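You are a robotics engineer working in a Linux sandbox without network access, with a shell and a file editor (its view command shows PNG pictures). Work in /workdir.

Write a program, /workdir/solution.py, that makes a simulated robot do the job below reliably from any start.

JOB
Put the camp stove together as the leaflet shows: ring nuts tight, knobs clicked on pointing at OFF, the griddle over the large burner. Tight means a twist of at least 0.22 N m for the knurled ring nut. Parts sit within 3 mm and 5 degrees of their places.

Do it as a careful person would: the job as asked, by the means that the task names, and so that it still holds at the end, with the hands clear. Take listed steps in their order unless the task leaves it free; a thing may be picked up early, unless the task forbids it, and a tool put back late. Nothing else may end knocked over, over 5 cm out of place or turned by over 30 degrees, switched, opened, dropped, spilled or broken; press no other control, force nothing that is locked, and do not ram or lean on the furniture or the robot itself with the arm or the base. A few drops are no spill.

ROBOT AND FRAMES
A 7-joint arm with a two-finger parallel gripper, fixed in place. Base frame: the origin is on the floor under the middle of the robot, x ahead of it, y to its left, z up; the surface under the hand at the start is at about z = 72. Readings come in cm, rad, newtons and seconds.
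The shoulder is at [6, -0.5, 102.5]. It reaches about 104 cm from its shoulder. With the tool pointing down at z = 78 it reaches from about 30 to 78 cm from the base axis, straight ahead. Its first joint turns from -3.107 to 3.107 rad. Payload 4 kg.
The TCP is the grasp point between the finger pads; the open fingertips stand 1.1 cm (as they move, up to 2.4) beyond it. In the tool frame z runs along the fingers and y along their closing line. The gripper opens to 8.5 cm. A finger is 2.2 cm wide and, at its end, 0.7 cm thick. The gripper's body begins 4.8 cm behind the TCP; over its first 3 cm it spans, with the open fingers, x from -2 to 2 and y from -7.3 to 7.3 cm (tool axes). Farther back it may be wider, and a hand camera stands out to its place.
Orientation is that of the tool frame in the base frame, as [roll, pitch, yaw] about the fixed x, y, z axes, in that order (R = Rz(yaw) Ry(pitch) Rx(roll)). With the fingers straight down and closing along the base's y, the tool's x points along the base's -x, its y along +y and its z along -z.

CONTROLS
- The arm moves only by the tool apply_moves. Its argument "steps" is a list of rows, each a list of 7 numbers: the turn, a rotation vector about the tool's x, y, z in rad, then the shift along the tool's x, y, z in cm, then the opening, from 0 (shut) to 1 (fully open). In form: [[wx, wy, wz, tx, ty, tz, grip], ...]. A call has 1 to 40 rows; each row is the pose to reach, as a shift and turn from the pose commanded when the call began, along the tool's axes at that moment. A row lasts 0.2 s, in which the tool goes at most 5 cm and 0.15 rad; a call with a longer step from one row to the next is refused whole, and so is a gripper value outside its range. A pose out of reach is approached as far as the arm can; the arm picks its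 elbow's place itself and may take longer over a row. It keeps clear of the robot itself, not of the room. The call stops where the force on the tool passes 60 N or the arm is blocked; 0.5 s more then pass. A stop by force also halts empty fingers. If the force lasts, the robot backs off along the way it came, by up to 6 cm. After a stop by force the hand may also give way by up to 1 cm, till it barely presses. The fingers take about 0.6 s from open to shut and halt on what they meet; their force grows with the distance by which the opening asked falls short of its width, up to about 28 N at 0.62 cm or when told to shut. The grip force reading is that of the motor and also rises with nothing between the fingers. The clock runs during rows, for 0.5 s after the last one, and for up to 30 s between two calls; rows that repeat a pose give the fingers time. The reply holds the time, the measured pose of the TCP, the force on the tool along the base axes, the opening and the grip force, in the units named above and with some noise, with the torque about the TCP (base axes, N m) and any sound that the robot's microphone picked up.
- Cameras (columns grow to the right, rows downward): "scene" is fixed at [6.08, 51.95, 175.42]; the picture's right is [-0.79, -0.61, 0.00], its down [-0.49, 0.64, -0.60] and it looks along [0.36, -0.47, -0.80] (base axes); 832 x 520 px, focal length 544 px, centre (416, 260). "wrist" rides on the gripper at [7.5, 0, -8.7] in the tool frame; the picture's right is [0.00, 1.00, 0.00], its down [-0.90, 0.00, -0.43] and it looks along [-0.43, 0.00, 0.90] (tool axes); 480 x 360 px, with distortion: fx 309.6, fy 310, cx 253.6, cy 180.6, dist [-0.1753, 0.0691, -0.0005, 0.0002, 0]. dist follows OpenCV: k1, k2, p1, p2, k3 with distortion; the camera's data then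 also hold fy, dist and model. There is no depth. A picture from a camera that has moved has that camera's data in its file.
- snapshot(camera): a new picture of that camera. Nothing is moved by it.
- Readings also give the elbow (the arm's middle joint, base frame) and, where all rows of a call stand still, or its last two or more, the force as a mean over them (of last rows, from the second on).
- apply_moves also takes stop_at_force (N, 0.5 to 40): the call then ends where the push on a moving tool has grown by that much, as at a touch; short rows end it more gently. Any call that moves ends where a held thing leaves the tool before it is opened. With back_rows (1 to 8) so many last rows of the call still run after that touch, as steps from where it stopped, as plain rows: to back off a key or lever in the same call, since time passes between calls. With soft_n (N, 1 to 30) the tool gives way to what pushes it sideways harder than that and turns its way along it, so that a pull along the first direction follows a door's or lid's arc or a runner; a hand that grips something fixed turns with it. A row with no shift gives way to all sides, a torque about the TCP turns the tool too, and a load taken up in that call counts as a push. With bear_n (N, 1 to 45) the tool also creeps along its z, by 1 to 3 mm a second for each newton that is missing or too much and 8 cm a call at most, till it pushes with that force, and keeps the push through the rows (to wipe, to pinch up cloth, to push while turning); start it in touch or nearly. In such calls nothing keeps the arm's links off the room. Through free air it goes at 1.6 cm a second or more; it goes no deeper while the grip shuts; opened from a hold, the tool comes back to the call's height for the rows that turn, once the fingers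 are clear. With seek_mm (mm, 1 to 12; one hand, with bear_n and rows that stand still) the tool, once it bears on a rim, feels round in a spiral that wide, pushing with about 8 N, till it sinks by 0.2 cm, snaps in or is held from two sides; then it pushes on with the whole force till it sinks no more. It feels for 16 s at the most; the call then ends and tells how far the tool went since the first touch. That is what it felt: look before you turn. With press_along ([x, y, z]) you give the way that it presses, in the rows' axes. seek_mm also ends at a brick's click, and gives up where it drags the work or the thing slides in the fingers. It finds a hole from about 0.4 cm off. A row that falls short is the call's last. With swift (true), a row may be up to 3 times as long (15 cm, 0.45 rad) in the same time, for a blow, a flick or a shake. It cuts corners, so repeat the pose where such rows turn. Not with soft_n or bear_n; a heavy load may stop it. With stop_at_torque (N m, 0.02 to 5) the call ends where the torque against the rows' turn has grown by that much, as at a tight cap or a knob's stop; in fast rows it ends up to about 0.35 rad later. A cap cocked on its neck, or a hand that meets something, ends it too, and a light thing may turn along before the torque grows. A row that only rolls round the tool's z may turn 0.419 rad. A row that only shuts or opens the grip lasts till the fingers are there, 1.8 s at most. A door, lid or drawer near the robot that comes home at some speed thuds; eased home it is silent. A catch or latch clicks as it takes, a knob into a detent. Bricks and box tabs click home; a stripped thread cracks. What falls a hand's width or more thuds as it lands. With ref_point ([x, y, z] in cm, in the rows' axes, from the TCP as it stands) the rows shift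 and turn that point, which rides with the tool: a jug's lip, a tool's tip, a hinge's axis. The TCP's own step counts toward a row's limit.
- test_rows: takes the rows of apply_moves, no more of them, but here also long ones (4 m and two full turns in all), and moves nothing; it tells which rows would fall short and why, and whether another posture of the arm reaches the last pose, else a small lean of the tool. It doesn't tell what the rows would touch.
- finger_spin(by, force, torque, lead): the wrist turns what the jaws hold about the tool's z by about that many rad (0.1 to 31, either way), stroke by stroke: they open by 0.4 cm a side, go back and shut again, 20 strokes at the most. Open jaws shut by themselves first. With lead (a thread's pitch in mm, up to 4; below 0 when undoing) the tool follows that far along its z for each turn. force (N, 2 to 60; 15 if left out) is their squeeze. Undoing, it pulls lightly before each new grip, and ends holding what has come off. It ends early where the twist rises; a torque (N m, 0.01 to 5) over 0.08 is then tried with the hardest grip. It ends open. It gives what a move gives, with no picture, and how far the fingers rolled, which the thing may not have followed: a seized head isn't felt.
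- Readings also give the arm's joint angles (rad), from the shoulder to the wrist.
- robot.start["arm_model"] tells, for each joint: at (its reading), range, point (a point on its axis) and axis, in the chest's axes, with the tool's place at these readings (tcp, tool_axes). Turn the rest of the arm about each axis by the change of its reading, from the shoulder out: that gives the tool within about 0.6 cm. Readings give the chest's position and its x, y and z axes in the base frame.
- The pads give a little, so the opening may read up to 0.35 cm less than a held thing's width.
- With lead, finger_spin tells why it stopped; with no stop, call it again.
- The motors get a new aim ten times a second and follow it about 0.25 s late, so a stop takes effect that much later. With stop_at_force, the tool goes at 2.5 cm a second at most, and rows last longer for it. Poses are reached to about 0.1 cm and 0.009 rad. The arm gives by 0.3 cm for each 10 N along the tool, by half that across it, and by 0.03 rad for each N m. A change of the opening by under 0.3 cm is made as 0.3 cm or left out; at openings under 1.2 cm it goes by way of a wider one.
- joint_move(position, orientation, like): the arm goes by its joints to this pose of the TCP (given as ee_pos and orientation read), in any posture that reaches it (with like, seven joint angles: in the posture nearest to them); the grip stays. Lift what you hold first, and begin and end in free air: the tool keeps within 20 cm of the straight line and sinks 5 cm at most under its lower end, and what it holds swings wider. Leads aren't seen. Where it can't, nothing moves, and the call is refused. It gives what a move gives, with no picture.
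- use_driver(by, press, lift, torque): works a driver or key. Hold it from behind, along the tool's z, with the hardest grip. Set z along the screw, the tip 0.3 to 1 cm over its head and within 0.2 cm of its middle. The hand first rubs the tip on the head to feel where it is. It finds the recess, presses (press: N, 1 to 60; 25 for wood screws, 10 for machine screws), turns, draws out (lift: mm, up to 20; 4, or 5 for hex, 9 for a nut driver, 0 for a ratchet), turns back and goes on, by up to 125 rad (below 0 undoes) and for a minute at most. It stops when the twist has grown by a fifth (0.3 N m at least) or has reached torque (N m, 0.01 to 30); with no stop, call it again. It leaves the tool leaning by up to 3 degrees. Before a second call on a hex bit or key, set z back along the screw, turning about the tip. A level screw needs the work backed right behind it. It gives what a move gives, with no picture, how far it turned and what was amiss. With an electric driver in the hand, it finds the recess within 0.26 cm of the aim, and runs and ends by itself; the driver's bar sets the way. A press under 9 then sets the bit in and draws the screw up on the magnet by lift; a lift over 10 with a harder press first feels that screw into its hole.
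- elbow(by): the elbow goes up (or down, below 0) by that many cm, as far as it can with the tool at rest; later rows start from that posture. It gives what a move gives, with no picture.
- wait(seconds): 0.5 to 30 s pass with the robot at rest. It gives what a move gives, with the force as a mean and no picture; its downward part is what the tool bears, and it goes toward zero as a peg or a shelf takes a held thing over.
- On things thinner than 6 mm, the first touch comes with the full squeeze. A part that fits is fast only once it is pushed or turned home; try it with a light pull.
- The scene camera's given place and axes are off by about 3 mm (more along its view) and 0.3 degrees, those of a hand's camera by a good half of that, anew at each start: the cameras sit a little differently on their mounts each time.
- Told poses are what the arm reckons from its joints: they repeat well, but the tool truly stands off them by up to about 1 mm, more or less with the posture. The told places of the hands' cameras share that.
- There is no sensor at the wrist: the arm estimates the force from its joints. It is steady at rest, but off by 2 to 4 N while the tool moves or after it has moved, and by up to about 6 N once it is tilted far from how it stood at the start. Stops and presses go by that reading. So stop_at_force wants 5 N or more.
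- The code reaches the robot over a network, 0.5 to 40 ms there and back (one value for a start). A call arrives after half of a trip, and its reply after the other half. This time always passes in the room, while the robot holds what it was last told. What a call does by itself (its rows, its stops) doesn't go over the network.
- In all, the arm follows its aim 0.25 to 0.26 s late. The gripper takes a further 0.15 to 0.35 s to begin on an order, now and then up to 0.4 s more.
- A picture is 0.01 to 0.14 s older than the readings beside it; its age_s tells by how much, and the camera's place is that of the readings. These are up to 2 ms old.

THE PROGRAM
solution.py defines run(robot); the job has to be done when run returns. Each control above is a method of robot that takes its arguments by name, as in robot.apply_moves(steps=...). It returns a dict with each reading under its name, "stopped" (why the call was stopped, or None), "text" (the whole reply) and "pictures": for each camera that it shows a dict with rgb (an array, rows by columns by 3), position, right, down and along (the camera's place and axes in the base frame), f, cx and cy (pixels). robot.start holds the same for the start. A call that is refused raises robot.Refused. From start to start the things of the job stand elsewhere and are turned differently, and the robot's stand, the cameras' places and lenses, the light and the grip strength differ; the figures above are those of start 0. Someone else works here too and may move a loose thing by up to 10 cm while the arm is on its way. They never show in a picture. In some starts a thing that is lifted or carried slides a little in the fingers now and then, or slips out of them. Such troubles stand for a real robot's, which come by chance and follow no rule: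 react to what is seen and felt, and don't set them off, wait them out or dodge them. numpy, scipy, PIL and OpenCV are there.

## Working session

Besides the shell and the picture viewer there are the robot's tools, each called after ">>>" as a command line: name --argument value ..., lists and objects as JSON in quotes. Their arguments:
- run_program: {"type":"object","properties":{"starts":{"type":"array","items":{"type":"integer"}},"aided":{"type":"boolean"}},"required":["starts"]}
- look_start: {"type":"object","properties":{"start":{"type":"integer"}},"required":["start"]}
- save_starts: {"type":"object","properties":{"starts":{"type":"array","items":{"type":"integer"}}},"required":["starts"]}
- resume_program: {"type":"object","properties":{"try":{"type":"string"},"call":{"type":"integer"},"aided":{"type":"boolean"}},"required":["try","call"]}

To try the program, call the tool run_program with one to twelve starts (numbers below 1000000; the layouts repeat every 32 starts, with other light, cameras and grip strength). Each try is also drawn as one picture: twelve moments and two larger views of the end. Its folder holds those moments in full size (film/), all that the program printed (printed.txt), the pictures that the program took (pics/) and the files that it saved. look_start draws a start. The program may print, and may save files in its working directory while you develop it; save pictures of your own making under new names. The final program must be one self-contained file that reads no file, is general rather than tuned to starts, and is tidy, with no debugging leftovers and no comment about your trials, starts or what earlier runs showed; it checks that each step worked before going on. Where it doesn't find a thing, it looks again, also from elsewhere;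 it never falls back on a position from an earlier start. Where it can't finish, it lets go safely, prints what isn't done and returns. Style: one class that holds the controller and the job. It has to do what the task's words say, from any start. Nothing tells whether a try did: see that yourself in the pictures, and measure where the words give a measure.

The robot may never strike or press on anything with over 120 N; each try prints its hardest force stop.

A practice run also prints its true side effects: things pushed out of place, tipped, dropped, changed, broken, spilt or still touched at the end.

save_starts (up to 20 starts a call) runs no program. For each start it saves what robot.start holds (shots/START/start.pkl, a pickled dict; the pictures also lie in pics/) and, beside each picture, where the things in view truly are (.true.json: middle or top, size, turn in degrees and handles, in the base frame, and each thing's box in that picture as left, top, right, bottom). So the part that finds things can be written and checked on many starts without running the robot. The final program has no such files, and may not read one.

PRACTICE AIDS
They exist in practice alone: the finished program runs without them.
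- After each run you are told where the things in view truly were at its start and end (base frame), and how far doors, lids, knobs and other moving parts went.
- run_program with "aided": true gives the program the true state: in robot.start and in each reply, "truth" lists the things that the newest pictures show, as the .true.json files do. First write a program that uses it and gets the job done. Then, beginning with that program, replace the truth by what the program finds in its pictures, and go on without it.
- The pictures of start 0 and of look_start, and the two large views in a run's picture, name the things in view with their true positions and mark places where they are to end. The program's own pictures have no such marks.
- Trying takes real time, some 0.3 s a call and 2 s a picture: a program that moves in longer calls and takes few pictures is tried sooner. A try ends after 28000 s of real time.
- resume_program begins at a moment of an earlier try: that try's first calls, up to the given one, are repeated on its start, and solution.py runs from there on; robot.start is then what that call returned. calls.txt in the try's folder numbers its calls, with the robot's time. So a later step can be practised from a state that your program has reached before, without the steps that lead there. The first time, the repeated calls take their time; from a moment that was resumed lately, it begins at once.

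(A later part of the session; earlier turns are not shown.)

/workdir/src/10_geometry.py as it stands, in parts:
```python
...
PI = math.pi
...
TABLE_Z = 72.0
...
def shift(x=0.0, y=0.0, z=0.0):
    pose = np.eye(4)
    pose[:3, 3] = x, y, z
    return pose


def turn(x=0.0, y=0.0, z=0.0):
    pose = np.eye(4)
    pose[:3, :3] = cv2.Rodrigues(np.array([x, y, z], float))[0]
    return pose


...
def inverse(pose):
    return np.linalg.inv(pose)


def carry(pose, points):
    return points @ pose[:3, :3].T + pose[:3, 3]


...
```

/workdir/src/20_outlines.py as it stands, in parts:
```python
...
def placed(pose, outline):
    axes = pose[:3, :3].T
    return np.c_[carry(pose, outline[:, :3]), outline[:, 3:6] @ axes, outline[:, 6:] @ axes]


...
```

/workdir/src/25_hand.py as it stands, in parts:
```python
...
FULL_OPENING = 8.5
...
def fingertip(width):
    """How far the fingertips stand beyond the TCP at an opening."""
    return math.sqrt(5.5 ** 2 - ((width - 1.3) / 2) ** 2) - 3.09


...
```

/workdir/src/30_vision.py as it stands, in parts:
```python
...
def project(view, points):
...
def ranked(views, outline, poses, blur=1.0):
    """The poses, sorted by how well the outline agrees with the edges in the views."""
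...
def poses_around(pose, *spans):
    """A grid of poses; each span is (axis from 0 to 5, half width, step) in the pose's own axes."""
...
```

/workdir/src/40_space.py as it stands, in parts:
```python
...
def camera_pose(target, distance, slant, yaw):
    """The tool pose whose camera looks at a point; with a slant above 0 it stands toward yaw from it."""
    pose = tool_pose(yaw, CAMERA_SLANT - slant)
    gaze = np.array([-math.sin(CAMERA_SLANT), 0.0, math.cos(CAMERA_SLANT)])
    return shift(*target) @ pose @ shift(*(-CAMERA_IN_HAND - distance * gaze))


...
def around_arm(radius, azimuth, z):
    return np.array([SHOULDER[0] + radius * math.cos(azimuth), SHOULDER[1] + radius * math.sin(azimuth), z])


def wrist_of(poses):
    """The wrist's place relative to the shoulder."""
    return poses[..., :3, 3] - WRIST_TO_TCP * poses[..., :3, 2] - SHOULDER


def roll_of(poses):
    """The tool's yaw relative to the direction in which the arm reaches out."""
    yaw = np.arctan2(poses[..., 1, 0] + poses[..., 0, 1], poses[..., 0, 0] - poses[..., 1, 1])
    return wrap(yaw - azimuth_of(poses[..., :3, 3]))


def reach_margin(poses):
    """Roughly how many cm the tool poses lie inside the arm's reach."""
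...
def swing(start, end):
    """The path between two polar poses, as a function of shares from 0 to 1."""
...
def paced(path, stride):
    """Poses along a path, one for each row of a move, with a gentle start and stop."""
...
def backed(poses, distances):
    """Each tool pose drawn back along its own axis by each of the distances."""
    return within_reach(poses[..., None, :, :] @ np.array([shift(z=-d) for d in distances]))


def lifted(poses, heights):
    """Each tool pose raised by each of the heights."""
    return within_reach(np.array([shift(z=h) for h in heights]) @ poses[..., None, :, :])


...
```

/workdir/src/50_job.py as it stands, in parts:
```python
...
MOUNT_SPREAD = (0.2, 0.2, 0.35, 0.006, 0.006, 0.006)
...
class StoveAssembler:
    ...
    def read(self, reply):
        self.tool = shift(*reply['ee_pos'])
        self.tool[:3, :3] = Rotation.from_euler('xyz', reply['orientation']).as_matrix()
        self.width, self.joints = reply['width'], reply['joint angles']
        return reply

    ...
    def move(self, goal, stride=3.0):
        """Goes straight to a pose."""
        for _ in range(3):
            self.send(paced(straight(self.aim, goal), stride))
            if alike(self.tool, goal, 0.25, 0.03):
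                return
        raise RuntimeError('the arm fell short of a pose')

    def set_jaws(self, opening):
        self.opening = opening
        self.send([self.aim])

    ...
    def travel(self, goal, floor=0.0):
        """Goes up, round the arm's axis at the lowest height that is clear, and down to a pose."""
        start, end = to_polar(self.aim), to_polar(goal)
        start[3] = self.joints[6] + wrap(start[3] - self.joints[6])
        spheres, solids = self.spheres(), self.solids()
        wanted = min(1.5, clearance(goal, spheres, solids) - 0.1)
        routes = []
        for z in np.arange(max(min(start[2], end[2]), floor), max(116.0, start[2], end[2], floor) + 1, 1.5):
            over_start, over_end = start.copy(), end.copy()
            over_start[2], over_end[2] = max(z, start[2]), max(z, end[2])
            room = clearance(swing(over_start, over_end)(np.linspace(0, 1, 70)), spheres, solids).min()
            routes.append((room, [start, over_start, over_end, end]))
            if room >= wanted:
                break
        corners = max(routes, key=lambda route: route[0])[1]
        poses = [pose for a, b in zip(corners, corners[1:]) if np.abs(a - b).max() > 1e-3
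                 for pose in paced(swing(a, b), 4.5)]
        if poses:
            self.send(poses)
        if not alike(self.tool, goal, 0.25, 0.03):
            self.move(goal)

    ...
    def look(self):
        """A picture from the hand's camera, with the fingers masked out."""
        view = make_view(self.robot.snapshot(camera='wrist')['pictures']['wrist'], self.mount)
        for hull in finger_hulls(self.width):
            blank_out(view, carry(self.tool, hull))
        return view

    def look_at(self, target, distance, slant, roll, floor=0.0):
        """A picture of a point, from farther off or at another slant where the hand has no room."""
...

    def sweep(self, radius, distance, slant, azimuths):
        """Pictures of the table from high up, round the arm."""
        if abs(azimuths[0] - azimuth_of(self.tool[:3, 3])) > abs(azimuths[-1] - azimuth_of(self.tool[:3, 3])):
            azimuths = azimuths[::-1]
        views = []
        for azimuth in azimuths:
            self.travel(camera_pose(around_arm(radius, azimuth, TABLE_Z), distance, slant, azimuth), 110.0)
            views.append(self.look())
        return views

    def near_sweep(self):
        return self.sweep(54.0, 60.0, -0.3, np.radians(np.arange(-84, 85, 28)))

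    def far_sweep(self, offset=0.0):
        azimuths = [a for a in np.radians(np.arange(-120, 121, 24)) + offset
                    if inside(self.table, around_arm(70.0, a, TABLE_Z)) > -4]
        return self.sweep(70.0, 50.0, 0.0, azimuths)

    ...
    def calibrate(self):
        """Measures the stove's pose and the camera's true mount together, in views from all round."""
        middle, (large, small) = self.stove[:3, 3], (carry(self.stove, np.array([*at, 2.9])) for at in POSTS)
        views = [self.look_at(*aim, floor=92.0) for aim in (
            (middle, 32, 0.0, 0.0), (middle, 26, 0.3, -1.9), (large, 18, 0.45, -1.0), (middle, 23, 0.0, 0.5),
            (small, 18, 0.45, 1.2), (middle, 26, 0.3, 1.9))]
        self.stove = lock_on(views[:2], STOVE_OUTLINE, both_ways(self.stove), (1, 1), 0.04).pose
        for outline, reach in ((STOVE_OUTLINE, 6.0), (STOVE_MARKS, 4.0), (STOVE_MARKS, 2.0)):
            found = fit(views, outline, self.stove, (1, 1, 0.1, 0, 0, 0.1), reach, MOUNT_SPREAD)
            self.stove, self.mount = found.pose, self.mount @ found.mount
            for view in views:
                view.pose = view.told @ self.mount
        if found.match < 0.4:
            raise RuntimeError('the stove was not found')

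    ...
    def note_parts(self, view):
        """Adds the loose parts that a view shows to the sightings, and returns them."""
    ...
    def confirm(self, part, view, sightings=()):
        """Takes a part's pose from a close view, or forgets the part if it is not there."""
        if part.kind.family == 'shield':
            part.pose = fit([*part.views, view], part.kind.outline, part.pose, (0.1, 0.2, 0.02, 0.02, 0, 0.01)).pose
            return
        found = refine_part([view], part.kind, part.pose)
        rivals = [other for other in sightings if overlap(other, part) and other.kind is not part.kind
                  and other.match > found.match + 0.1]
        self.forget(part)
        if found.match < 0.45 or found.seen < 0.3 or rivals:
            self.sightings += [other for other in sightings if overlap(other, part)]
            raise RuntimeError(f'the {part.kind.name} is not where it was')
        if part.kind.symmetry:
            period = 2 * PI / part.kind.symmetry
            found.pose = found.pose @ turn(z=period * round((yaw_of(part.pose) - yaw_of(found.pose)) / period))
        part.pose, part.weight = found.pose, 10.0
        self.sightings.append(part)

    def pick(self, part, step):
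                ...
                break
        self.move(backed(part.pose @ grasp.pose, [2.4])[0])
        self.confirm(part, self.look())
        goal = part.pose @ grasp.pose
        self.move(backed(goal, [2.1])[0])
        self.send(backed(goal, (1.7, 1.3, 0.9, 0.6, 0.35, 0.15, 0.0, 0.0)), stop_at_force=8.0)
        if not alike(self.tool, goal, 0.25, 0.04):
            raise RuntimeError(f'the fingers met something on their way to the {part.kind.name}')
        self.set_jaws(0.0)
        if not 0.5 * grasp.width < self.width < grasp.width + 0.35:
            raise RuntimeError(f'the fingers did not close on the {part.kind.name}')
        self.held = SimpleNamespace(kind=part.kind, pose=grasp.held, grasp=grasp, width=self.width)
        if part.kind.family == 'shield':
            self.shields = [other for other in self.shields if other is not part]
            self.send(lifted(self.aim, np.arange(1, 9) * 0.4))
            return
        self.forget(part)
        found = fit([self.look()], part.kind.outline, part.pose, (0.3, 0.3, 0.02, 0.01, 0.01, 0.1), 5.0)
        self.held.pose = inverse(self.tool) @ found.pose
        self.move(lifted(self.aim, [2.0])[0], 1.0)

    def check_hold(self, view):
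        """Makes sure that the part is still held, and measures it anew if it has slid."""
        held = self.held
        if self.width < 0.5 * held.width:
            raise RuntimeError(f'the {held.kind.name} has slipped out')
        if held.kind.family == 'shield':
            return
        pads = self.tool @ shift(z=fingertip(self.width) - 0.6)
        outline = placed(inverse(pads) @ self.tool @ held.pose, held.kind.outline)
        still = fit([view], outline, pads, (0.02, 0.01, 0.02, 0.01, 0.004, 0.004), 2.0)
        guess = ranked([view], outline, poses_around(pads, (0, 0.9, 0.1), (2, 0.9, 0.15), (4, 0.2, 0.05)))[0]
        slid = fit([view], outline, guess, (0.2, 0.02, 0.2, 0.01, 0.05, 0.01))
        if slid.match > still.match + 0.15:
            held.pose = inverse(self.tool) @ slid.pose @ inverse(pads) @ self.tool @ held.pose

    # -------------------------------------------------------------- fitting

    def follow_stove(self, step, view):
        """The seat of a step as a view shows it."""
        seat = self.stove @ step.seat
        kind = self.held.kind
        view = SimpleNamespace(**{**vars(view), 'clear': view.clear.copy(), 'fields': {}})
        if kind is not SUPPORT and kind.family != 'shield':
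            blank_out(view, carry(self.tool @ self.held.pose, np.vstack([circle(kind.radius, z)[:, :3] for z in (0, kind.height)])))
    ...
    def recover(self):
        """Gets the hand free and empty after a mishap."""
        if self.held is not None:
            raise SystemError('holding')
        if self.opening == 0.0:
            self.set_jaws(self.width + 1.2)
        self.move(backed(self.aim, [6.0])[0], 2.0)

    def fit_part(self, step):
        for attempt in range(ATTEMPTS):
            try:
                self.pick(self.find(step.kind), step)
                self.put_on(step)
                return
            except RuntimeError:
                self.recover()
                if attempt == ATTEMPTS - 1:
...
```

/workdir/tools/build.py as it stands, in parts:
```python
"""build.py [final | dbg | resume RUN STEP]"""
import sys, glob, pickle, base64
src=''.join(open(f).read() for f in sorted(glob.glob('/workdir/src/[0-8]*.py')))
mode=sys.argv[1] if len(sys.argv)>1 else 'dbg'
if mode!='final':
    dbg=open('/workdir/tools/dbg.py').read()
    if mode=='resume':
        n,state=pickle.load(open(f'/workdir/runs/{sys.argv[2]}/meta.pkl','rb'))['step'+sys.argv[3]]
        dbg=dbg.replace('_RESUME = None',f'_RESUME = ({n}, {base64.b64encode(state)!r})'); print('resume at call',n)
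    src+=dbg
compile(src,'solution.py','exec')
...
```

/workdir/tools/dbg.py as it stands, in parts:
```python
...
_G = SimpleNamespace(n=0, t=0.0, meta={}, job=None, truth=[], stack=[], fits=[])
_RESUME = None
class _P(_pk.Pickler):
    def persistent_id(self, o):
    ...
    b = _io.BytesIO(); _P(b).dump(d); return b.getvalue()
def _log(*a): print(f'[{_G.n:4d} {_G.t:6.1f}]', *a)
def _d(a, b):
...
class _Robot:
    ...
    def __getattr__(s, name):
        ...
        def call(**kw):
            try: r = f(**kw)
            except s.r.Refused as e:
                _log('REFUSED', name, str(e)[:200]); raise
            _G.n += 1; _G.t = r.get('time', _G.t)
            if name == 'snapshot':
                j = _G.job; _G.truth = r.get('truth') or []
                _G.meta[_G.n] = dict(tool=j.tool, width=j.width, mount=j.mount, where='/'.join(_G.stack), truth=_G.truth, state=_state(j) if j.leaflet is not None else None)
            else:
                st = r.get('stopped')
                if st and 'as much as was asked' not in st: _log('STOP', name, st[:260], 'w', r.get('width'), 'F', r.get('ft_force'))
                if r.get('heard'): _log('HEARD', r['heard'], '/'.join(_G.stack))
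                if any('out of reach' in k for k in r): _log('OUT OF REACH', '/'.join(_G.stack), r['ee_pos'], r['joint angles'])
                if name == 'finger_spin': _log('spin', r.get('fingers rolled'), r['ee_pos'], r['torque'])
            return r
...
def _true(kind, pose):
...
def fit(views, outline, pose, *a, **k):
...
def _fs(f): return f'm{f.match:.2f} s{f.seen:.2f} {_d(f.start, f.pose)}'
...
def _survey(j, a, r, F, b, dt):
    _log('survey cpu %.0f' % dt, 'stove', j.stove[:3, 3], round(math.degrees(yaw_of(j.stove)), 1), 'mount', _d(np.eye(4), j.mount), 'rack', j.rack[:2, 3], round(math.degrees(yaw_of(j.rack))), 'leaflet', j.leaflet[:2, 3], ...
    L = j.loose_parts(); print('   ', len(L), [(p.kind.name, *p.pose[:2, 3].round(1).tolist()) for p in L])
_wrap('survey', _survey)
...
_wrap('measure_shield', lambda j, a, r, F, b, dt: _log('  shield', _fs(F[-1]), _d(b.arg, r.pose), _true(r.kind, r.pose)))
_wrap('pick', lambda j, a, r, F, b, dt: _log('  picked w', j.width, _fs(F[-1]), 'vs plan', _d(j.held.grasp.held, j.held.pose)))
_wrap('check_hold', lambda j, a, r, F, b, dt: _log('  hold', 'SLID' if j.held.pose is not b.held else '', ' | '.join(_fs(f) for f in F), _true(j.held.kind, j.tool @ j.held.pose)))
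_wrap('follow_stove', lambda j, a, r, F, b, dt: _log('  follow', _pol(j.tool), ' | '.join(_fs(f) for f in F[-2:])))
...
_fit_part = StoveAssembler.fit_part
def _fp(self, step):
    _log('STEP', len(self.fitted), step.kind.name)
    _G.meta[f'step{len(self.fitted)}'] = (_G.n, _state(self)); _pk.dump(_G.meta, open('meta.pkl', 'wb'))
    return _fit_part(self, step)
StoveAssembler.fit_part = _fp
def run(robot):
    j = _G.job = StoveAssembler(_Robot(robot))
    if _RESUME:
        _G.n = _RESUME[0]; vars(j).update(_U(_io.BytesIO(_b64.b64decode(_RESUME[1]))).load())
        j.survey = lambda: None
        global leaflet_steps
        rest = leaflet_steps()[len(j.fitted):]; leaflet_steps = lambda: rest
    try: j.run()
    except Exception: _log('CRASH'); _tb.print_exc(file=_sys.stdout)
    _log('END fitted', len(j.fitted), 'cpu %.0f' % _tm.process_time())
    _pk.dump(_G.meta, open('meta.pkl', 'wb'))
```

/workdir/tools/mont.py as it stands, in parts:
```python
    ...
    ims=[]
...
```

```bash
cd /workdir; python3 - <<'EOF'
import re
p='src/50_job.py'; s=open(p).read()

def rep(a,b,cnt=1):
    global s
    assert a in s, a
    s=s.replace(a,b,cnt)

# sweeps
rep('''    def sweep(self, radius, distance, slant, azimuths):''','''    def sweep(self, radius, roll, azimuths):''')
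rep('''            self.travel(camera_pose(around_arm(radius, azimuth, TABLE_Z), distance, slant, azimuth), 110.0)''',
    '''            self.travel(camera_pose(around_arm(radius, azimuth, TABLE_Z), 50.0, 0.0, azimuth + roll), 110.0)''')
rep('''        return self.sweep(54.0, 60.0, -0.3, np.radians(np.arange(-84, 85, 28)))''',
    '''        return self.sweep(52.0, PI / 2, np.radians(np.arange(-84, 85, 24)))''')
rep('''        return self.sweep(70.0, 50.0, 0.0, azimuths)''','''        return self.sweep(70.0, 0.0, azimuths)''')
rep('''(1, 1, 0.1, 0, 0, 0.1), reach, MOUNT_SPREAD)''','''(1, 1, 0.002, 0, 0, 0.1), reach, MOUNT_SPREAD)''')
rep('''for pose in paced(swing(a, b), 4.5)]''','''for pose in paced(swing(a, b), 4.5 if self.held is None else 2.0)]''')
rep('''        if found.match < 0.45 or found.seen < 0.3 or rivals:''','''        if found.match < 0.35 or found.seen < 0.3 or rivals:''')

rep('''        self.set_jaws(0.0)
        if not 0.5 * grasp.width < self.width < grasp.width + 0.35:''','''        self.set_jaws(max(grasp.width - 0.8, 0.0))
        if not max(0.5 * grasp.width, grasp.width - 0.4) < self.width < grasp.width + 0.35:''')
rep('''        found = fit([self.look()], part.kind.outline, part.pose, (0.3, 0.3, 0.02, 0.01, 0.01, 0.1), 5.0)
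        self.held.pose = inverse(self.tool) @ found.pose
''','''        view, outline = self.look(), part.kind.outline
        guesses = [part.pose, *(self.tool @ turn(z=a) @ grasp.held for a in np.linspace(-0.1, 0.1, 11))]
        found = fit([view], outline, ranked([view], outline, guesses)[0], (0.3, 0.3, 0.02, 0.01, 0.01, 0.1), 5.0)
        self.held.pose = inverse(self.tool) @ found.pose
        self.held.seen = self.fit_held(view, self.held.pose).pose
''')
a=s.index('    def check_hold(self, view):'); b=s.index('    # -------------------------------------------------------------- fitting')
s=s[:a]+'''    def fit_held(self, view, pose, search=False):
        """Fits the held part, which can slide and turn between the pads; the pose is in the tool frame."""
        pads = shift(z=fingertip(self.width) - 0.6)
        outline, guess = placed(inverse(pads) @ pose, self.held.kind.outline), self.tool @ pads
        if search:
            guess = ranked([view], outline, poses_around(guess, (0, 0.9, 0.1), (2, 0.9, 0.15), (4, 0.2, 0.05)))[0]
        found = fit([view], outline, guess, (0.2, 0.03, 0.2, 0.03, 0.05, 0.01))
        found.pose = inverse(self.tool) @ found.pose @ inverse(pads) @ pose
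        return found

    def check_hold(self, view):
        """Makes sure that the part is still held, and measures it anew if it has slid."""
        held = self.held
        if self.width < max(0.5 * held.width, held.width - 0.4):
            raise RuntimeError(f'the {held.kind.name} has slipped out')
        if held.kind.family == 'shield':
            return
        found = max((self.fit_held(view, held.seen, search) for search in (False, True)), key=lambda f: f.match)
        before, now = (project(view, carry(self.tool @ pose, held.kind.outline[:, :3]))
                       for pose in (held.seen, found.pose))
        found.px = np.linalg.norm(now - before, axis=1).mean()
        if found.match > 0.45 and np.linalg.norm(now - before, axis=1).mean() > 2.5:
            held.pose, held.seen = found.pose @ inverse(held.seen) @ held.pose, found.pose

'''+s[b:]
rep('''        if self.held is not None:
            raise SystemError('holding')
        if self.opening == 0.0:
            self.set_jaws(self.width + 1.2)
        self.move(backed(self.aim, [6.0])[0], 2.0)
''','''        if self.held is not None:
            held, place = self.held, (self.tool @ self.held.pose)[:3, 3]
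            if self.width > max(0.5 * held.width, held.width - 0.4):
                raise SystemError('holding')
            self.held = None
            self.set_jaws(FULL_OPENING)
            self.move(lifted(self.aim, [6.0])[0], 2.0)
            for slant, roll in ((0.0, 0.0), (0.45, -1.3), (0.45, 1.3)):
                self.note_parts(self.look_at(np.r_[place[:2], TABLE_Z], 30.0, slant, roll))
            return
        if self.opening < self.width + 0.5:
            self.set_jaws(self.width + 1.2)
        self.move(backed(self.aim, [6.0])[0], 2.0)
''')
open(p,'w').write(s)

p='tools/dbg.py'; s=open(p).read()
rep('''def _log(*a): print(f'[{_G.n:4d} {_G.t:6.1f}]', *a)''','''_LOG = open('log.txt', 'w', buffering=1); _SHORT = []
def _log(*a):
    print(f'[{_G.n:4d} {_G.t:6.1f}]', *a, file=_LOG)
    if a[0] in ('MISHAP in', 'CRASH', 'SKIP', 'REFUSED'): _SHORT.append(f'{_G.n} s{len(_G.job.fitted)} ' + ' '.join(map(str, a[:4]))[:110])''')
rep('''print('   ', len(L), [(p.kind.name, *p.pose[:2, 3].round(1).tolist()) for p in L])''','''_log('   ', len(L), [(p.kind.name, *p.pose[:2, 3].round(1).tolist()) for p in L])''')
rep('''' | '.join(_fs(f) for f in F), _true(j.held.kind, j.tool @ j.held.pose)))''','''' | '.join(f'm{f.match:.2f}' + (f' px{f.px:.1f}' if hasattr(f, 'px') else '') for f in F), _d(b.held, j.held.pose) if j.held.pose is not b.held else '', 'w', j.width, _true(j.held.kind, j.tool @ j.held.pose)))''')
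rep('''_log('  picked w', j.width, _fs(F[-1]), 'vs plan', _d(j.held.grasp.held, j.held.pose)))''','''_log('  picked w', j.width, f'm{F[-2].match:.2f}/{F[-1].match:.2f}', 'vs plan', _d(j.held.grasp.held, j.held.pose), 'free', _d(j.held.pose, getattr(j.held, 'seen', j.held.pose))))''')
rep('''    return _fit_part(self, step)
''','''    try: return _fit_part(self, step)
    except RuntimeError as e:
        if not _SKIP: raise
        _log('SKIP', step.kind.name, e); self.fitted.append(SimpleNamespace(kind=step.kind, pose=self.stove @ step.seat))
''')
rep('_RESUME = None','_RESUME = None\n_SKIP = True')
rep('''    except Exception: _log('CRASH'); _tb.print_exc(file=_sys.stdout)
''','''    except Exception: _log('CRASH', _tb.format_exc()[-90:]); _tb.print_exc(file=_LOG)
''')
rep('''    _pk.dump(_G.meta, open('meta.pkl', 'wb'))
''' if False else '''    _log('END fitted', len(j.fitted), 'cpu %.0f' % _tm.process_time())
''','''    _log('END fitted', len(j.fitted), 'cpu %.0f' % _tm.process_time())
    print(*_SHORT[:5], f'fitted {len(j.fitted)}, {len(_SHORT)} notes', sep='\\n')
''')
rep('''if st and 'as much as was asked' not in st: _log(''','''if st and 'left the tool' in st: _log('SLIP', _G.job.held and _G.job.held.kind.name, 'tool', r['ee_pos'], 'since grip %.1f' % (_G.t - _G.grip[0]), 'moved', np.array(r['ee_pos']) - _G.grip[1])
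                if _G.job.held is None: _G.grip = _G.t, np.array(r['ee_pos'])
                if st and 'as much as was asked' not in st: _log(''')
open(p,'w').write(s)
EOF
python3 tools/build.py dbg && python3 - <<'EOF'
exec(open('/workdir/tools/h.py').read())
for az in (0,1.2):
    P=camera_pose(around_arm(52,az,72),50,0,az+PI/2); print(P[:3,3],wrist_of(P),reach_margin(P),roll_of(P))
EOF
```

```text
[ 58.    -3.02 110.92] [ 52.   -16.36  36.34] 4.310125194521226 1.6287448832788236
[ 27.65  47.37 110.92] [34.09 42.54 36.34] 4.310125194521222 1.6287448832788245
```

>>> run_program --starts '[0,4,12,19,25,8]' --aided true

```text
start 0: the program ran to its end; ended at 988 s after 429 calls; force stops 0; side effects: stove back is still touched; picture: runs/011_start0/film.png
truly, at the start (base frame, cm): camp stove body middle [50.0, -1.2, 75.9], turned -90.0 degrees; drip bowl middle [66.2, -27.7, 72.7], turned 151.0 degrees; large burner cup middle [45.0, -54.6, 73.2], turned -125.0 degrees; large flame ring middle [48.4, -25.7, 72.7], turned -71.0 degrees; large burner top middle [31.0, 14.3, 72.6], turned 157.0 degrees; pan support middle [68.7, 29.5, 75.3], turned -106.0 degrees; drip bowl middle [66.5, -41.9, 72.7], turned 92.0 degrees; small burner cup middle [35.1, -14.6, 73.2], turned 138.0 degrees; small flame ring middle [51.5, -34.4, 72.7], turned 13.0 degrees; small burner top middle [43.6, -34.5, 72.6], turned -7.0 degrees; pan support middle [53.7, 42.8, 75.3], turned 164.0 degrees; short wind shield middle [65.9, 2.1, 78.0], turned -91.0 degrees; short wind shield middle [65.7, -12.7, 78.0], turned -91.0 degrees; long wind shield middle [70.0, -5.4, 78.0], turned -91.0 degrees; pitta griddle middle [49.4, 23.4, 73.8], turned -130.0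 degrees; knurled ring nut middle [37.5, -23.1, 72.5], turned -63.0 degrees
truly, at the end (base frame, cm): camp stove body middle [50.0, -1.2, 75.9], turned -90.0 degrees; drip bowl middle [51.0, 6.0, 77.7], turned 135.0 degrees; pan support middle [50.9, 6.0, 80.3], turned -90.0 degrees; drip bowl middle [50.9, -8.5, 77.7], turned 107.0 degrees; small burner cup middle [51.0, -8.5, 79.8], turned 153.0 degrees; small flame ring middle [50.9, -8.6, 81.2], turned 44.0 degrees; small burner top middle [50.9, -8.6, 82.0], turned 27.0 degrees; pan support middle [50.9, -8.6, 80.3], turned 91.0 degrees; short wind shield middle [51.3, 12.8, 82.0], turned -180.0 degrees; short wind shield middle [50.9, -14.9, 82.5], turned -179.0 degrees; long wind shield middle [59.2, -1.2, 90.2], turned -86.0 degrees; pitta griddle middle [50.8, 6.0, 84.7], turned -91.0 degrees; knurled ring nut middle [51.0, -8.4, 77.8], turned -25.0 degrees; control knob middle [41.8, 2.7, 78.4], turned -89.0 degrees; control knob middle [41.8, -5.3, 78.4], turned -89.0 degrees; slotted shield stand middle [58.8, -1.7, 82.6], turned -87.0 degrees
326 s14 MISHAP in pick/confirm : the griddle is not where it was
429 s17 MISHAP in put_on : the arm fell short of a pose
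429 s17 CRASH solution.py", line 1277, in recover
    raise SystemError('holding')
SystemError: holding

fitted 17, 3 notes

start 4: the program ran to its end; ended at 843 s after 342 calls; force stops 0; side effects: stove knob1 is still touched; picture: runs/011_start4/film.png
truly, at the start (base frame, cm): camp stove body middle [42.1, 42.1, 75.9], turned -45.0 degrees; drip bowl middle [75.9, 1.3, 72.7], turned 97.0 degrees; large burner cup middle [36.3, 27.4, 73.2], turned 140.0 degrees; large flame ring middle [55.6, 9.7, 72.7], turned -115.0 degrees; large burner top middle [12.2, 71.9, 72.6], turned 90.0 degrees; pan support middle [56.9, 67.3, 75.3], turned -128.0 degrees; drip bowl middle [81.8, 20.8, 72.7], turned 5.0 degrees; small burner cup middle [67.7, 43.0, 73.2], turned -79.0 degrees; small flame ring middle [57.6, 20.7, 72.7], turned -70.0 degrees; small burner top middle [66.7, 34.6, 72.6], turned 146.0 degrees; pan support middle [48.3, 81.1, 75.3], turned 85.0 degrees; short wind shield middle [46.1, 59.1, 78.0], turned -45.0 degrees; short wind shield middle [56.6, 48.7, 78.0], turned -45.0 degrees; long wind shield middle [54.3, 56.9, 78.0], turned -45.0 degrees; pitta griddle middle [26.7, 65.9, 73.8], turned 62.0 degrees; knurled ring nut middle [49.5, 19.6, 72.5], turned 78.0 degrees
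truly, at the end (base frame, cm): camp stove body middle [42.1, 42.2, 75.9], turned -45.0 degrees; drip bowl middle [48.0, 37.8, 77.7], turned 127.0 degrees; large burner cup middle [37.8, 48.0, 79.8], turned 155.0 degrees; large flame ring middle [37.9, 47.9, 81.2], turned -70.0 degrees; large burner top middle [37.9, 48.0, 82.0], turned 60.0 degrees; pan support middle [37.9, 48.1, 80.3], turned -138.0 degrees; drip bowl middle [37.8, 48.0, 77.7], turned 36.0 degrees; small burner cup middle [47.9, 37.7, 79.8], turned -85.0 degrees; small flame ring middle [47.9, 37.6, 81.2], turned -55.0 degrees; small burner top middle [47.8, 37.6, 82.0], turned 159.0 degrees; pan support middle [48.0, 37.8, 80.3], turned 45.0 degrees; short wind shield middle [46.1, 59.1, 78.0], turned -45.0 degrees; short wind shield middle [56.6, 48.7, 78.0], turned -45.0 degrees; long wind shield middle [54.3, 56.9, 78.0], turned -45.0 degrees; pitta griddle middle [26.7, 65.9, 73.8], turned 62.0 degrees; knurled ring nut middle [37.7, 48.0, 77.8], turned 93.0 degrees
342 s13 MISHAP in put_on : the knob does not go home
342 s13 CRASH solution.py", line 1277, in recover
    raise SystemError('holding')
SystemError: holding

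fitted 13, 2 notes

start 12: the program ran to its end; ended at 936 s after 382 calls; force stops 0; side effects: none; picture: runs/011_start12/film.png
truly, at the start (base frame, cm): camp stove body middle [48.3, 15.9, 75.9], turned -90.0 degrees; drip bowl middle [69.0, -6.0, 72.7], turned -62.0 degrees; large burner cup middle [34.1, -27.4, 73.2], turned -14.0 degrees; large flame ring middle [44.2, -18.9, 72.7], turned 64.0 degrees; large burner top middle [42.7, 62.4, 72.6], turned 100.0 degrees; pan support middle [61.4, 39.9, 75.3], turned -72.0 degrees; drip bowl middle [60.5, -28.5, 72.7], turned -152.0 degrees; small burner cup middle [32.8, -2.5, 73.2], turned -116.0 degrees; small flame ring middle [57.9, -15.2, 72.7], turned -5.0 degrees; small burner top middle [46.5, -5.9, 72.6], turned 92.0 degrees; pan support middle [65.7, 57.5, 75.3], turned 117.0 degrees; short wind shield middle [66.7, 25.0, 78.0], turned -101.0 degrees; short wind shield middle [64.0, 10.5, 78.0], turned -101.0 degrees; long wind shield middle [69.5, 17.0, 78.0], turned -101.0 degrees; pitta griddle middle [39.3, 41.2, 73.8], turned 172.0 degrees; knurled ring nut middle [37.0, -10.6, 72.5], turned -32.0 degrees
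truly, at the end (base frame, cm): camp stove body middle [48.3, 15.9, 75.9], turned -90.0 degrees; drip bowl middle [49.4, 8.7, 77.7], turned -123.0 degrees; pan support middle [49.1, 23.1, 80.3], turned -90.0 degrees; drip bowl middle [49.2, 23.1, 77.7], turned -106.0 degrees; small burner cup middle [49.4, 8.7, 79.8], turned -101.0 degrees; small flame ring middle [49.4, 8.6, 81.2], turned 25.0 degrees; small burner top middle [49.5, 8.6, 82.0], turned 123.0 degrees; pan support middle [49.4, 8.7, 80.3], turned 91.0 degrees; short wind shield middle [49.6, 30.1, 82.0], turned -180.0 degrees; short wind shield middle [63.6, 10.6, 78.0], turned -101.0 degrees; long wind shield middle [56.5, 16.0, 82.0], turned -90.0 degrees; pitta griddle middle [49.3, 23.1, 84.7], turned -90.0 degrees; knurled ring nut middle [49.3, 8.7, 77.8], turned -8.0 degrees; control knob middle [40.1, 19.9, 78.4], turned -90.0 degrees; control knob middle [40.1, 11.9, 78.4], turned -90.0 degrees; slotted shield stand middle [67.0, 17.4, 73.4], turned -101.0 degrees
338 s16 MISHAP in find/measure_shield/look_at : there is no room to look from
342 s16 MISHAP in find/measure_shield/look_at : there is no room to look from
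346 s16 MISHAP in find/measure_shield/look_at : there is no room to look from
350 s16 MISHAP in find/measure_shield/look_at : there is no room to look from
354 s16 MISHAP in find/measure_shield/look_at : there is no room to look from
fitted 18, 7 notes

start 19: the program ran to its end; ended at 954 s after 414 calls; force stops 0; side effects: none; picture: runs/011_start19/film.png
truly, at the start (base frame, cm): camp stove body middle [59.6, 10.0, 75.9], turned -89.0 degrees; drip bowl middle [88.0, 13.7, 72.7], turned -69.0 degrees; large burner cup middle [43.5, 11.8, 73.2], turned -37.0 degrees; large flame ring middle [48.1, -17.5, 72.7], turned 23.0 degrees; large burner top middle [50.1, 58.2, 72.6], turned -154.0 degrees; pan support middle [84.7, 33.7, 75.3], turned -101.0 degrees; drip bowl middle [75.4, -24.5, 72.7], turned -15.0 degrees; small burner cup middle [60.2, -18.0, 73.2], turned -75.0 degrees; small flame ring middle [65.9, -24.0, 72.7], turned -91.0 degrees; small burner top middle [49.7, -26.0, 72.6], turned -165.0 degrees; pan support middle [73.4, 53.6, 75.3], turned 101.0 degrees; short wind shield middle [74.2, 10.5, 78.0], turned -90.0 degrees; short wind shield middle [74.1, -4.3, 78.0], turned -90.0 degrees; long wind shield middle [78.4, 3.1, 78.0], turned -90.0 degrees; pitta griddle middle [57.9, 34.7, 73.8], turned 15.0 degrees; knurled ring nut middle [45.0, -4.2, 72.5], turned -107.0 degrees
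truly, at the end (base frame, cm): camp stove body middle [59.5, 10.0, 75.9], turned -89.0 degrees; drip bowl middle [88.0, 13.7, 72.7], turned -69.0 degrees; pan support middle [60.7, 2.7, 80.3], turned -90.0 degrees; drip bowl middle [60.4, 17.2, 77.7], turned 14.0 degrees; small burner cup middle [60.7, 2.9, 79.8], turned -44.0 degrees; small flame ring middle [60.7, 2.9, 81.2], turned -60.0 degrees; small burner top middle [60.8, 2.9, 82.0], turned -134.0 degrees; pan support middle [60.4, 17.1, 80.3], turned 91.0 degrees; short wind shield middle [60.7, 24.0, 82.0], turned -179.0 degrees; short wind shield middle [61.1, -4.0, 82.0], turned -179.0 degrees; long wind shield middle [67.8, 10.1, 82.0], turned -89.0 degrees; pitta griddle middle [60.3, 17.1, 84.7], turned 88.0 degrees; knurled ring nut middle [60.6, 2.8, 77.8], turned -103.0 degrees; control knob middle [51.3, 13.9, 78.4], turned -88.0 degrees; control knob middle [51.4, 5.9, 78.4], turned -89.0 degrees; slotted shield stand middle [75.7, 3.1, 73.4], turned -92.0 degrees
64 s1 MISHAP in pick : the fingers met something on their way to the drip bowl
73 s1 MISHAP in pick : the fingers met something on their way to the drip bowl
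82 s1 MISHAP in pick : the fingers met something on their way to the drip bowl
91 s1 MISHAP in pick : the fingers met something on their way to the drip bowl
100 s1 MISHAP in pick : the fingers met something on their way to the drip bowl
fitted 18, 7 notes

start 25: the program ran to its end; ended at 1001 s after 420 calls; force stops 0; side effects: none; picture: runs/011_start25/film.png
truly, at the start (base frame, cm): camp stove body middle [34.5, 42.5, 75.9], turned -42.0 degrees; drip bowl middle [62.0, 40.9, 72.7], turned -49.0 degrees; large burner cup middle [59.2, 26.3, 73.2], turned -87.0 degrees; large flame ring middle [50.6, 19.0, 72.7], turned -9.0 degrees; large burner top middle [2.2, 51.0, 72.6], turned -48.0 degrees; pan support middle [33.1, 76.4, 75.3], turned -7.0 degrees; drip bowl middle [71.7, 31.4, 72.7], turned 47.0 degrees; small burner cup middle [48.4, 9.2, 73.2], turned -59.0 degrees; small flame ring middle [64.3, 20.7, 72.7], turned -39.0 degrees; small burner top middle [74.0, 18.6, 72.6], turned 19.0 degrees; pan support middle [16.6, 81.8, 75.3], turned -129.0 degrees; short wind shield middle [41.5, 59.9, 78.0], turned -29.0 degrees; short wind shield middle [54.4, 52.7, 78.0], turned -29.0 degrees; long wind shield middle [50.0, 60.0, 78.0], turned -29.0 degrees; pitta griddle middle [17.5, 60.6, 73.8], turned -35.0 degrees; knurled ring nut middle [41.7, 14.8, 72.5], turned 40.0 degrees
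truly, at the end (base frame, cm): camp stove body middle [34.5, 42.5, 75.9], turned -42.0 degrees; drip bowl middle [40.5, 38.3, 77.7], turned -90.0 degrees; large burner cup middle [29.7, 48.0, 79.8], turned -24.0 degrees; pan support middle [40.6, 38.4, 80.3], turned -42.0 degrees; drip bowl middle [29.7, 48.0, 77.7], turned 80.0 degrees; small burner cup middle [40.5, 38.4, 79.8], turned -10.0 degrees; small flame ring middle [40.6, 38.5, 81.2], turned -8.0 degrees; small burner top middle [40.6, 38.6, 82.0], turned 52.0 degrees; pan support middle [29.7, 48.1, 80.3], turned -132.0 degrees; short wind shield middle [24.8, 52.9, 82.0], turned -132.0 degrees; short wind shield middle [45.9, 34.1, 82.0], turned 48.0 degrees; long wind shield middle [39.9, 48.6, 82.0], turned -42.0 degrees; pitta griddle middle [29.7, 48.0, 84.7], turned -41.0 degrees; knurled ring nut middle [40.5, 38.4, 77.8], turned 4.0 degrees; control knob middle [26.0, 39.0, 78.4], turned -46.0 degrees; knurled ring nut middle [29.8, 48.0, 77.8], turned 3.0 degrees
106 s3 MISHAP in put_on : a move was stopped: stopped in row 11: the held thing left the tool; the commanded pose is 
224 s9 MISHAP in pick/confirm : the small burner top is not where it was
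354 s15 MISHAP in pick : the fingers met something on their way to the short wind shield
fitted 18, 3 notes

start 8: the program ran to its end; ended at 923 s after 375 calls; force stops 0; side effects: none; picture: runs/011_start8/film.png
truly, at the start (base frame, cm): camp stove body middle [35.1, 42.1, 75.9], turned -45.0 degrees; drip bowl middle [60.0, 58.7, 72.7], turned 4.0 degrees; large burner cup middle [62.0, 11.0, 73.2], turned -180.0 degrees; large flame ring middle [45.3, 13.1, 72.7], turned -167.0 degrees; large burner top middle [7.5, 69.4, 72.6], turned 128.0 degrees; pan support middle [49.3, 72.7, 75.3], turned 47.0 degrees; drip bowl middle [67.6, 24.1, 72.7], turned -146.0 degrees; small burner cup middle [31.6, 23.1, 73.2], turned -95.0 degrees; small flame ring middle [55.3, 16.7, 72.7], turned -14.0 degrees; small burner top middle [61.5, 40.0, 72.6], turned 95.0 degrees; pan support middle [31.0, 74.7, 75.3], turned 106.0 degrees; short wind shield middle [41.7, 57.0, 78.0], turned -46.0 degrees; short wind shield middle [51.9, 46.3, 78.0], turned -46.0 degrees; long wind shield middle [49.8, 54.5, 78.0], turned -46.0 degrees; pitta griddle middle [15.3, 57.5, 73.8], turned 110.0 degrees; knurled ring nut middle [49.6, 23.3, 72.5], turned -31.0 degrees
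truly, at the end (base frame, cm): camp stove body middle [35.1, 42.2, 75.9], turned -45.0 degrees; drip bowl middle [40.8, 37.9, 77.7], turned 3.0 degrees; pan support middle [40.8, 37.9, 80.3], turned 45.0 degrees; drip bowl middle [30.7, 48.0, 77.7], turned -115.0 degrees; small burner cup middle [40.9, 37.8, 79.8], turned -80.0 degrees; small flame ring middle [40.9, 37.8, 81.2], turned 16.0 degrees; small burner top middle [41.0, 37.9, 82.0], turned 131.0 degrees; pan support middle [30.8, 48.0, 80.3], turned 135.0 degrees; short wind shield middle [26.1, 53.2, 82.0], turned -135.0 degrees; short wind shield middle [46.0, 33.3, 82.0], turned -135.0 degrees; long wind shield middle [49.9, 54.6, 78.0], turned -46.0 degrees; pitta griddle middle [30.7, 48.1, 84.7], turned 135.0 degrees; knurled ring nut middle [30.7, 48.0, 77.8], turned -15.0 degrees; control knob middle [26.4, 39.2, 78.4], turned -45.0 degrees; knurled ring nut middle [40.9, 37.8, 77.8], turned -133.0 degrees; control knob middle [32.1, 33.5, 78.4], turned -43.0 degrees
64 s1 MISHAP in pick : the fingers met something on their way to the drip bowl
368 s17 MISHAP in find/measure_shield/look_at : the arm fell short of a pose
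372 s17 MISHAP in recover : the arm fell short of a pose
372 s17 SKIP long wind shield the arm fell short of a pose
375 s18 CRASH e RuntimeError('the arm fell short of a pose')
RuntimeError: the arm fell short of a pose

fitted 18, 5 notes
```

```bash
cd /workdir; grep -h -A200 "STEP 10" runs/011_start25/log.txt | cut -c1-200 | grep -v "plan"
```

```text
[ 253  745.2] STEP 10 pan support
[ 255  748.5]   confirm m0.64 s1.00 [0.04 0.02 0.  ] [0.  0.  0.3] TRUE d[-0.03  0.02  0.  ] tilt 0 yaw -129.0/6
[ 257  750.5]   confirm m0.58 s0.99 [-0.01 -0.    0.  ] [0.  0.  0.1] TRUE d[-0.02  0.02  0.  ] tilt 0 yaw -129.0/6
[ 264  762.6]   hold SLID m0.23 | m0.49 px14.0 [-0.07 -0.92 -0.75] [-8.3  0.4  0.2] w 0.48 TRUE d[ 0.02  0.14 -0.08] tilt 11 yaw -132.0/4
[ 264  762.6]   follow r49 az61 roll0.57 lean[  0. -15.] m0.69 s0.57 [-0.01 -0.22  0.01] [0. 0. 0.] | m0.84 s1.00 [-0.08  0.01  0.  ] [0. 0. 0.]
[ 266  764.2]   hold SLID m0.37 | m0.58 px4.4 [ 0.01 -0.21 -0.27] [-0.4 -0.1  0. ] w 0.48 TRUE d[-0.06  0.25  0.02] tilt 5 yaw -132.0/3
[ 268  768.8]   press 6.0 gap 0.05 xy [ 0.02 -0.08] stopped [0.8, -1.1, -3.7]
[ 271  771.9]   seat m0.62 s1.00 [-0.    0.08  0.05] [ 0.1  0.  -0.2] TRUE d[ 0.01  0.11 -0.  ] tilt 0 yaw -132.0/3
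[ 271  771.9] STEP 11 pan support
[ 273  774.6]   confirm m0.69 s1.00 [ 0.1  -0.09  0.  ] [0.  0.  0.1] TRUE d[-0.12  0.1   0.  ] tilt 0 yaw -7.0/38
[ 275  776.8]   confirm m0.56 s1.00 [-0.01  0.02  0.  ] [ 0.   0.  -0.1] TRUE d[-0.1   0.09  0.  ] tilt 0 yaw -7.0/38
[ 282  789.4]   hold SLID m0.23 | m0.47 px13.9 [-0.91 -0.04 -0.73] [-0.3  8.9 -0.1] w 0.48 TRUE d[ 0.12  0.06 -0.  ] tilt 10 yaw -42.0/3
[ 282  789.4]   follow r48 az52 roll-0.84 lean[  0. -15.] m0.68 s0.56 [ 0.01 -0.22  0.  ] [ 0.   0.  -0.1] | m0.86 s1.00 [ 0.11 -0.01  0.  ] [0. 0. 0.]
[ 284  791.0]   hold SLID m0.32 | m0.51 px6.0 [-0.29 -0.02 -0.27] [0.1 0.3 0.1] w 0.48 TRUE d[0.27 0.14 0.02] tilt 5 yaw -42.0/3
[ 286  795.1]   press 6.0 gap 0.29 xy [-0.1   0.04] stopped [-1.2, -1.5, -2.3]
[ 289  798.0]   seat m0.64 s1.00 [0.08 0.01 0.04] [-0.1 -0.   0.1] TRUE d[ 0.06  0.16 -0.  ] tilt 0 yaw -42.0/3
[ 289  798.0] STEP 12 knob
[ 291  801.3]   confirm m0.85 s1.00 [-0.01  0.03  0.  ] [0. 0. 0.] 
[ 293  803.0]   confirm m0.73 s1.00 [-0.01 -0.03  0.  ] [0.  0.  0.3] 
[ 300  818.2]   hold  m0.87 px0.7 | m0.87  w 2.92 
[ 300  818.2]   follow r43 az64 roll-0.79 lean[-0.  0.] m0.85 s0.55 [-0.02  0.07  0.  ] [0. 0. 0.] | m0.98 s1.00 [-0.02  0.02  0.  ] [0. 0. 0.]
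[ 302  819.8]   hold  m0.91 | m0.92 px0.7  w 2.92 
[ 303  822.7]   press 6.0 gap 0.15 xy [ 0.03 -0.02] stopped [0.1, -1.9, 0.5]
[ 304  825.2] HEARD snap put_on/press_down
[ 304  825.2]   press 28.0 gap -0.32 xy [ 0.05 -0.  ] no stop [-1.1, -6.7, 21.1]
[ 308  829.6]   seat m0.92 s1.00 [-0.03 -0.06  0.  ] [ 0.1  0.1 -3.2] 
[ 308  829.6] STEP 13 knob
[ 310  832.8]   confirm m0.90 s1.00 [-0.03  0.01  0.  ] [0.  0.  0.5] 
[ 312  834.8]   confirm m0.81 s1.00 [0.03 0.02 0.  ] [ 0.   0.  -0.4] 
[ 319  848.8]   hold  m0.87 px1.4 | m0.81  w 3.0 
[ 319  848.8]   follow r41 az51 roll0.73 lean[-0.  0.] m0.75 s0.46 [0.02 0.03 0.  ] [ 0.   0.  -0.1] | m0.98 s1.00 [0.01 0.   0.  ] [0. 0. 0.]
[ 321  850.4]   hold  m0.89 px1.2 | m0.89  w 3.0 
[ 322  853.2]   press 6.0 gap 0.14 xy [ 0.01 -0.02] stopped [1.6, -1.4, 0.2]
[ 323  855.8] HEARD snap put_on/press_down
[ 323  855.8]   press 28.0 gap -0.38 xy [0.05 0.08] no stop [-1.8, -4.4, 21.8]
[ 327  860.0]   seat m0.91 s1.00 [0.02 0.04 0.02] [ 0.1 -0.1 -0.1] 
[ 327  860.0] STEP 14 griddle
[ 329  863.7]   confirm m0.68 s0.91 [ 0.07 -0.05  0.  ] [0.  0.  0.4] TRUE d[-0.09  0.08  0.  ] tilt 0 yaw -35.0/55
[ 331  865.6]   confirm m0.66 s0.75 [-0.04  0.05  0.  ] [ 0.   0.  -0.1] TRUE d[-0.03  0.08  0.  ] tilt 0 yaw -35.0/55
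[ 338  875.6]   hold  m0.74 px1.8 | m0.72  w 0.4 TRUE d[-0.01  0.03 -0.05] tilt 1 yaw -42.0/48
[ 338  875.6]   follow r49 az65 roll1.28 lean[-0.  0.] m0.86 s0.47 [ 0.05  0.04 -0.  ] [0. 0. 0.]
[ 340  877.3]   hold  m0.71 | m0.72 px1.5  w 0.4 TRUE d[-0.01  0.05 -0.01] tilt 1 yaw -41.0/48
[ 341  880.5]   press 6.0 gap 0.01 xy [-0.03 -0.01] stopped [0.2, -1.0, -1.2]
[ 344  883.3]   seat m0.77 s0.94 [-0.02 -0.01 -0.01] [-0.  -0.3  0.4] TRUE d[-0.04  0.07 -0.  ] tilt 0 yaw -41.0/48
[ 344  883.3] STEP 15 short wind shield
[ 348  890.0]   shield m0.71 s1.00 [-0.02 -0.14  0.01] [-1.2 -0.  -0. ] [ 0.08 -0.14  0.01] [-1.2 -0.  -0. ] TRUE d[-0.1  -0.06 -0.01] tilt 2 yaw -29.0/-29
[ 350  894.3]   confirm m0.70 s0.96 [-0.01 -0.21  0.02] [-1.1 -0.   0. ] TRUE d[-0.04  0.04 -0.03] tilt 2 yaw -29.0/-29
[ 352  896.2]   confirm m0.70 s1.00 [-0.03 -0.23  0.01] [-1.3  0.  -0.3] TRUE d[ 0.04  0.13 -0.05] tilt 2 yaw -29.0/-30
[ 354  898.4] MISHAP in pick : the fingers met something on their way to the short wind shield | ['m0.70 s0.96 [-0.01 -0.21  0.02] [-1.1 -0.   0. ]', 'm0.70 s1.00 [-0.03 -0.23  0.01] [-1.3  0.  -0.3]'
[ 360  908.2]   shield m0.88 s0.92 [-0.01  0.06  0.02] [ 0.6 -0.   0.3] [-0.01 -0.34  0.02] [ 0.6 -0.   0.3] TRUE d[ 0.14  0.26 -0.09] tilt 0 yaw -29.0/-29
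[ 362  912.0]   confirm m0.80 s0.86 [0.   0.07 0.  ] [ 0.4 -0.   0.1] TRUE d[ 0.12  0.23 -0.09] tilt 0 yaw -29.0/-29
[ 364  913.9]   confirm m0.75 s0.95 [-0.01  0.02  0.01] [ 0.2  0.  -0.5] TRUE d[ 0.13  0.23 -0.1 ] tilt 0 yaw -29.0/-30
[ 370  926.7]   hold    w 0.24 TRUE d[-0.14 -0.04 -0.04] tilt 0 yaw -132.0/-132
[ 370  926.7]   follow r56 az70 roll-0.38 lean[-0. -0.] m0.63 s0.68 [ 0.05 -0.09 -0.01] [ 0.   0.  -0.1]
[ 372  928.1]   hold    w 0.24 TRUE d[-0.09 -0.01 -0.02] tilt 0 yaw -132.0/-132
[ 373  931.7]   press 12.0 gap 0.08 xy [0.07 0.05] no stop [2.4, 1.6, 8.4]
[ 377  935.7]   seat m0.66 s1.00 [-0.02 -0.26  0.01] [ 0.2  0.1 -0.3] TRUE d[-0.14  0.14 -0.  ] tilt 2 yaw -132.0/-132
[ 377  935.7] STEP 16 short wind shield
[ 381  941.1]   shield m0.79 s1.00 [ 0.05 -0.29  0.05] [-1.9 -0.   0.5] [ 0.15 -0.89  0.05] [-1.9 -0.   0.5] TRUE d[ 0.13  0.24 -0.05] tilt 0 yaw -29.0/-29
[ 383  948.2]   confirm m0.72 s0.94 [ 0.01 -0.07  0.02] [-0.3 -0.   0.2] TRUE d[ 0.15  0.28 -0.06] tilt 0 yaw -29.0/-28
[ 385  950.0]   confirm m0.72 s1.00 [-0.01 -0.02  0.02] [-0.  -0.  -0.1] TRUE d[ 0.16  0.29 -0.08] tilt 0 yaw -29.0/-29
[ 391  961.0]   hold    w 0.24 TRUE d[0.05 0.13 0.02] tilt 0 yaw 48.0/48
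[ 391  961.0]   follow r52 az41 roll0.13 lean[-0.  0.] m0.58 s0.74 [-0.02 -0.06 -0.01] [0.  0.  0.3]
[ 393  962.4]   hold    w 0.24 TRUE d[-0.02  0.08 -0.02] tilt 0 yaw 48.0/48
[ 394  965.9]   press 12.0 gap -0.01 xy [0.   0.01] no stop [-0.4, 0.1, 6.8]
[ 398  969.9]   seat m0.83 s1.00 [ 0.  0. -0.] [ 0.2 -0.   0.8] TRUE d[ 0.09  0.01 -0.  ] tilt 2 yaw 48.0/48
[ 398  969.9] STEP 17 long wind shield
[ 402  975.5]   shield m0.68 s1.00 [ 0.15 -0.32  0.04] [-1.3  0.   0.3] [ 0.05 -0.92  0.04] [-1.3  0.   0.3] TRUE d[ 0.03  0.11 -0.04] tilt 0 yaw -29.0/-29
[ 404  979.0]   confirm m0.73 s0.93 [ 0.02 -0.16  0.02] [-0.8 -0.  -0.1] TRUE d[ 0.06  0.2  -0.06] tilt 0 yaw -29.0/-29
[ 406  980.9]   confirm m0.73 s0.93 [ 0.   -0.04  0.02] [-0.2 -0.  -0. ] TRUE d[ 0.07  0.23 -0.08] tilt 0 yaw -29.0/-29
[ 412  989.9]   hold    w 0.24 TRUE d[-0.02  0.04 -0.13] tilt 0 yaw -42.0/-42
[ 412  989.9]   follow r59 az55 roll1.45 lean[-0. -0.] m0.49 s0.65 [ 0.02 -0.07 -0.01] [0.  0.  0.3]
[ 414  991.2]   hold    w 0.24 TRUE d[ 0.05  0.04 -0.05] tilt 0 yaw -42.0/-42
[ 415  994.8]   press 12.0 gap 0.10 xy [0.05 0.11] no stop [0.5, -1.1, 8.2]
[ 419  999.2]   seat m0.80 s0.76 [-0.01  0.02  0.03] [ 0.  -0.1 -0.1] TRUE d[-0.01  0.11 -0.  ] tilt 0 yaw -42.0/-42
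[ 420 1001.2] END fitted 18 cpu 42
```

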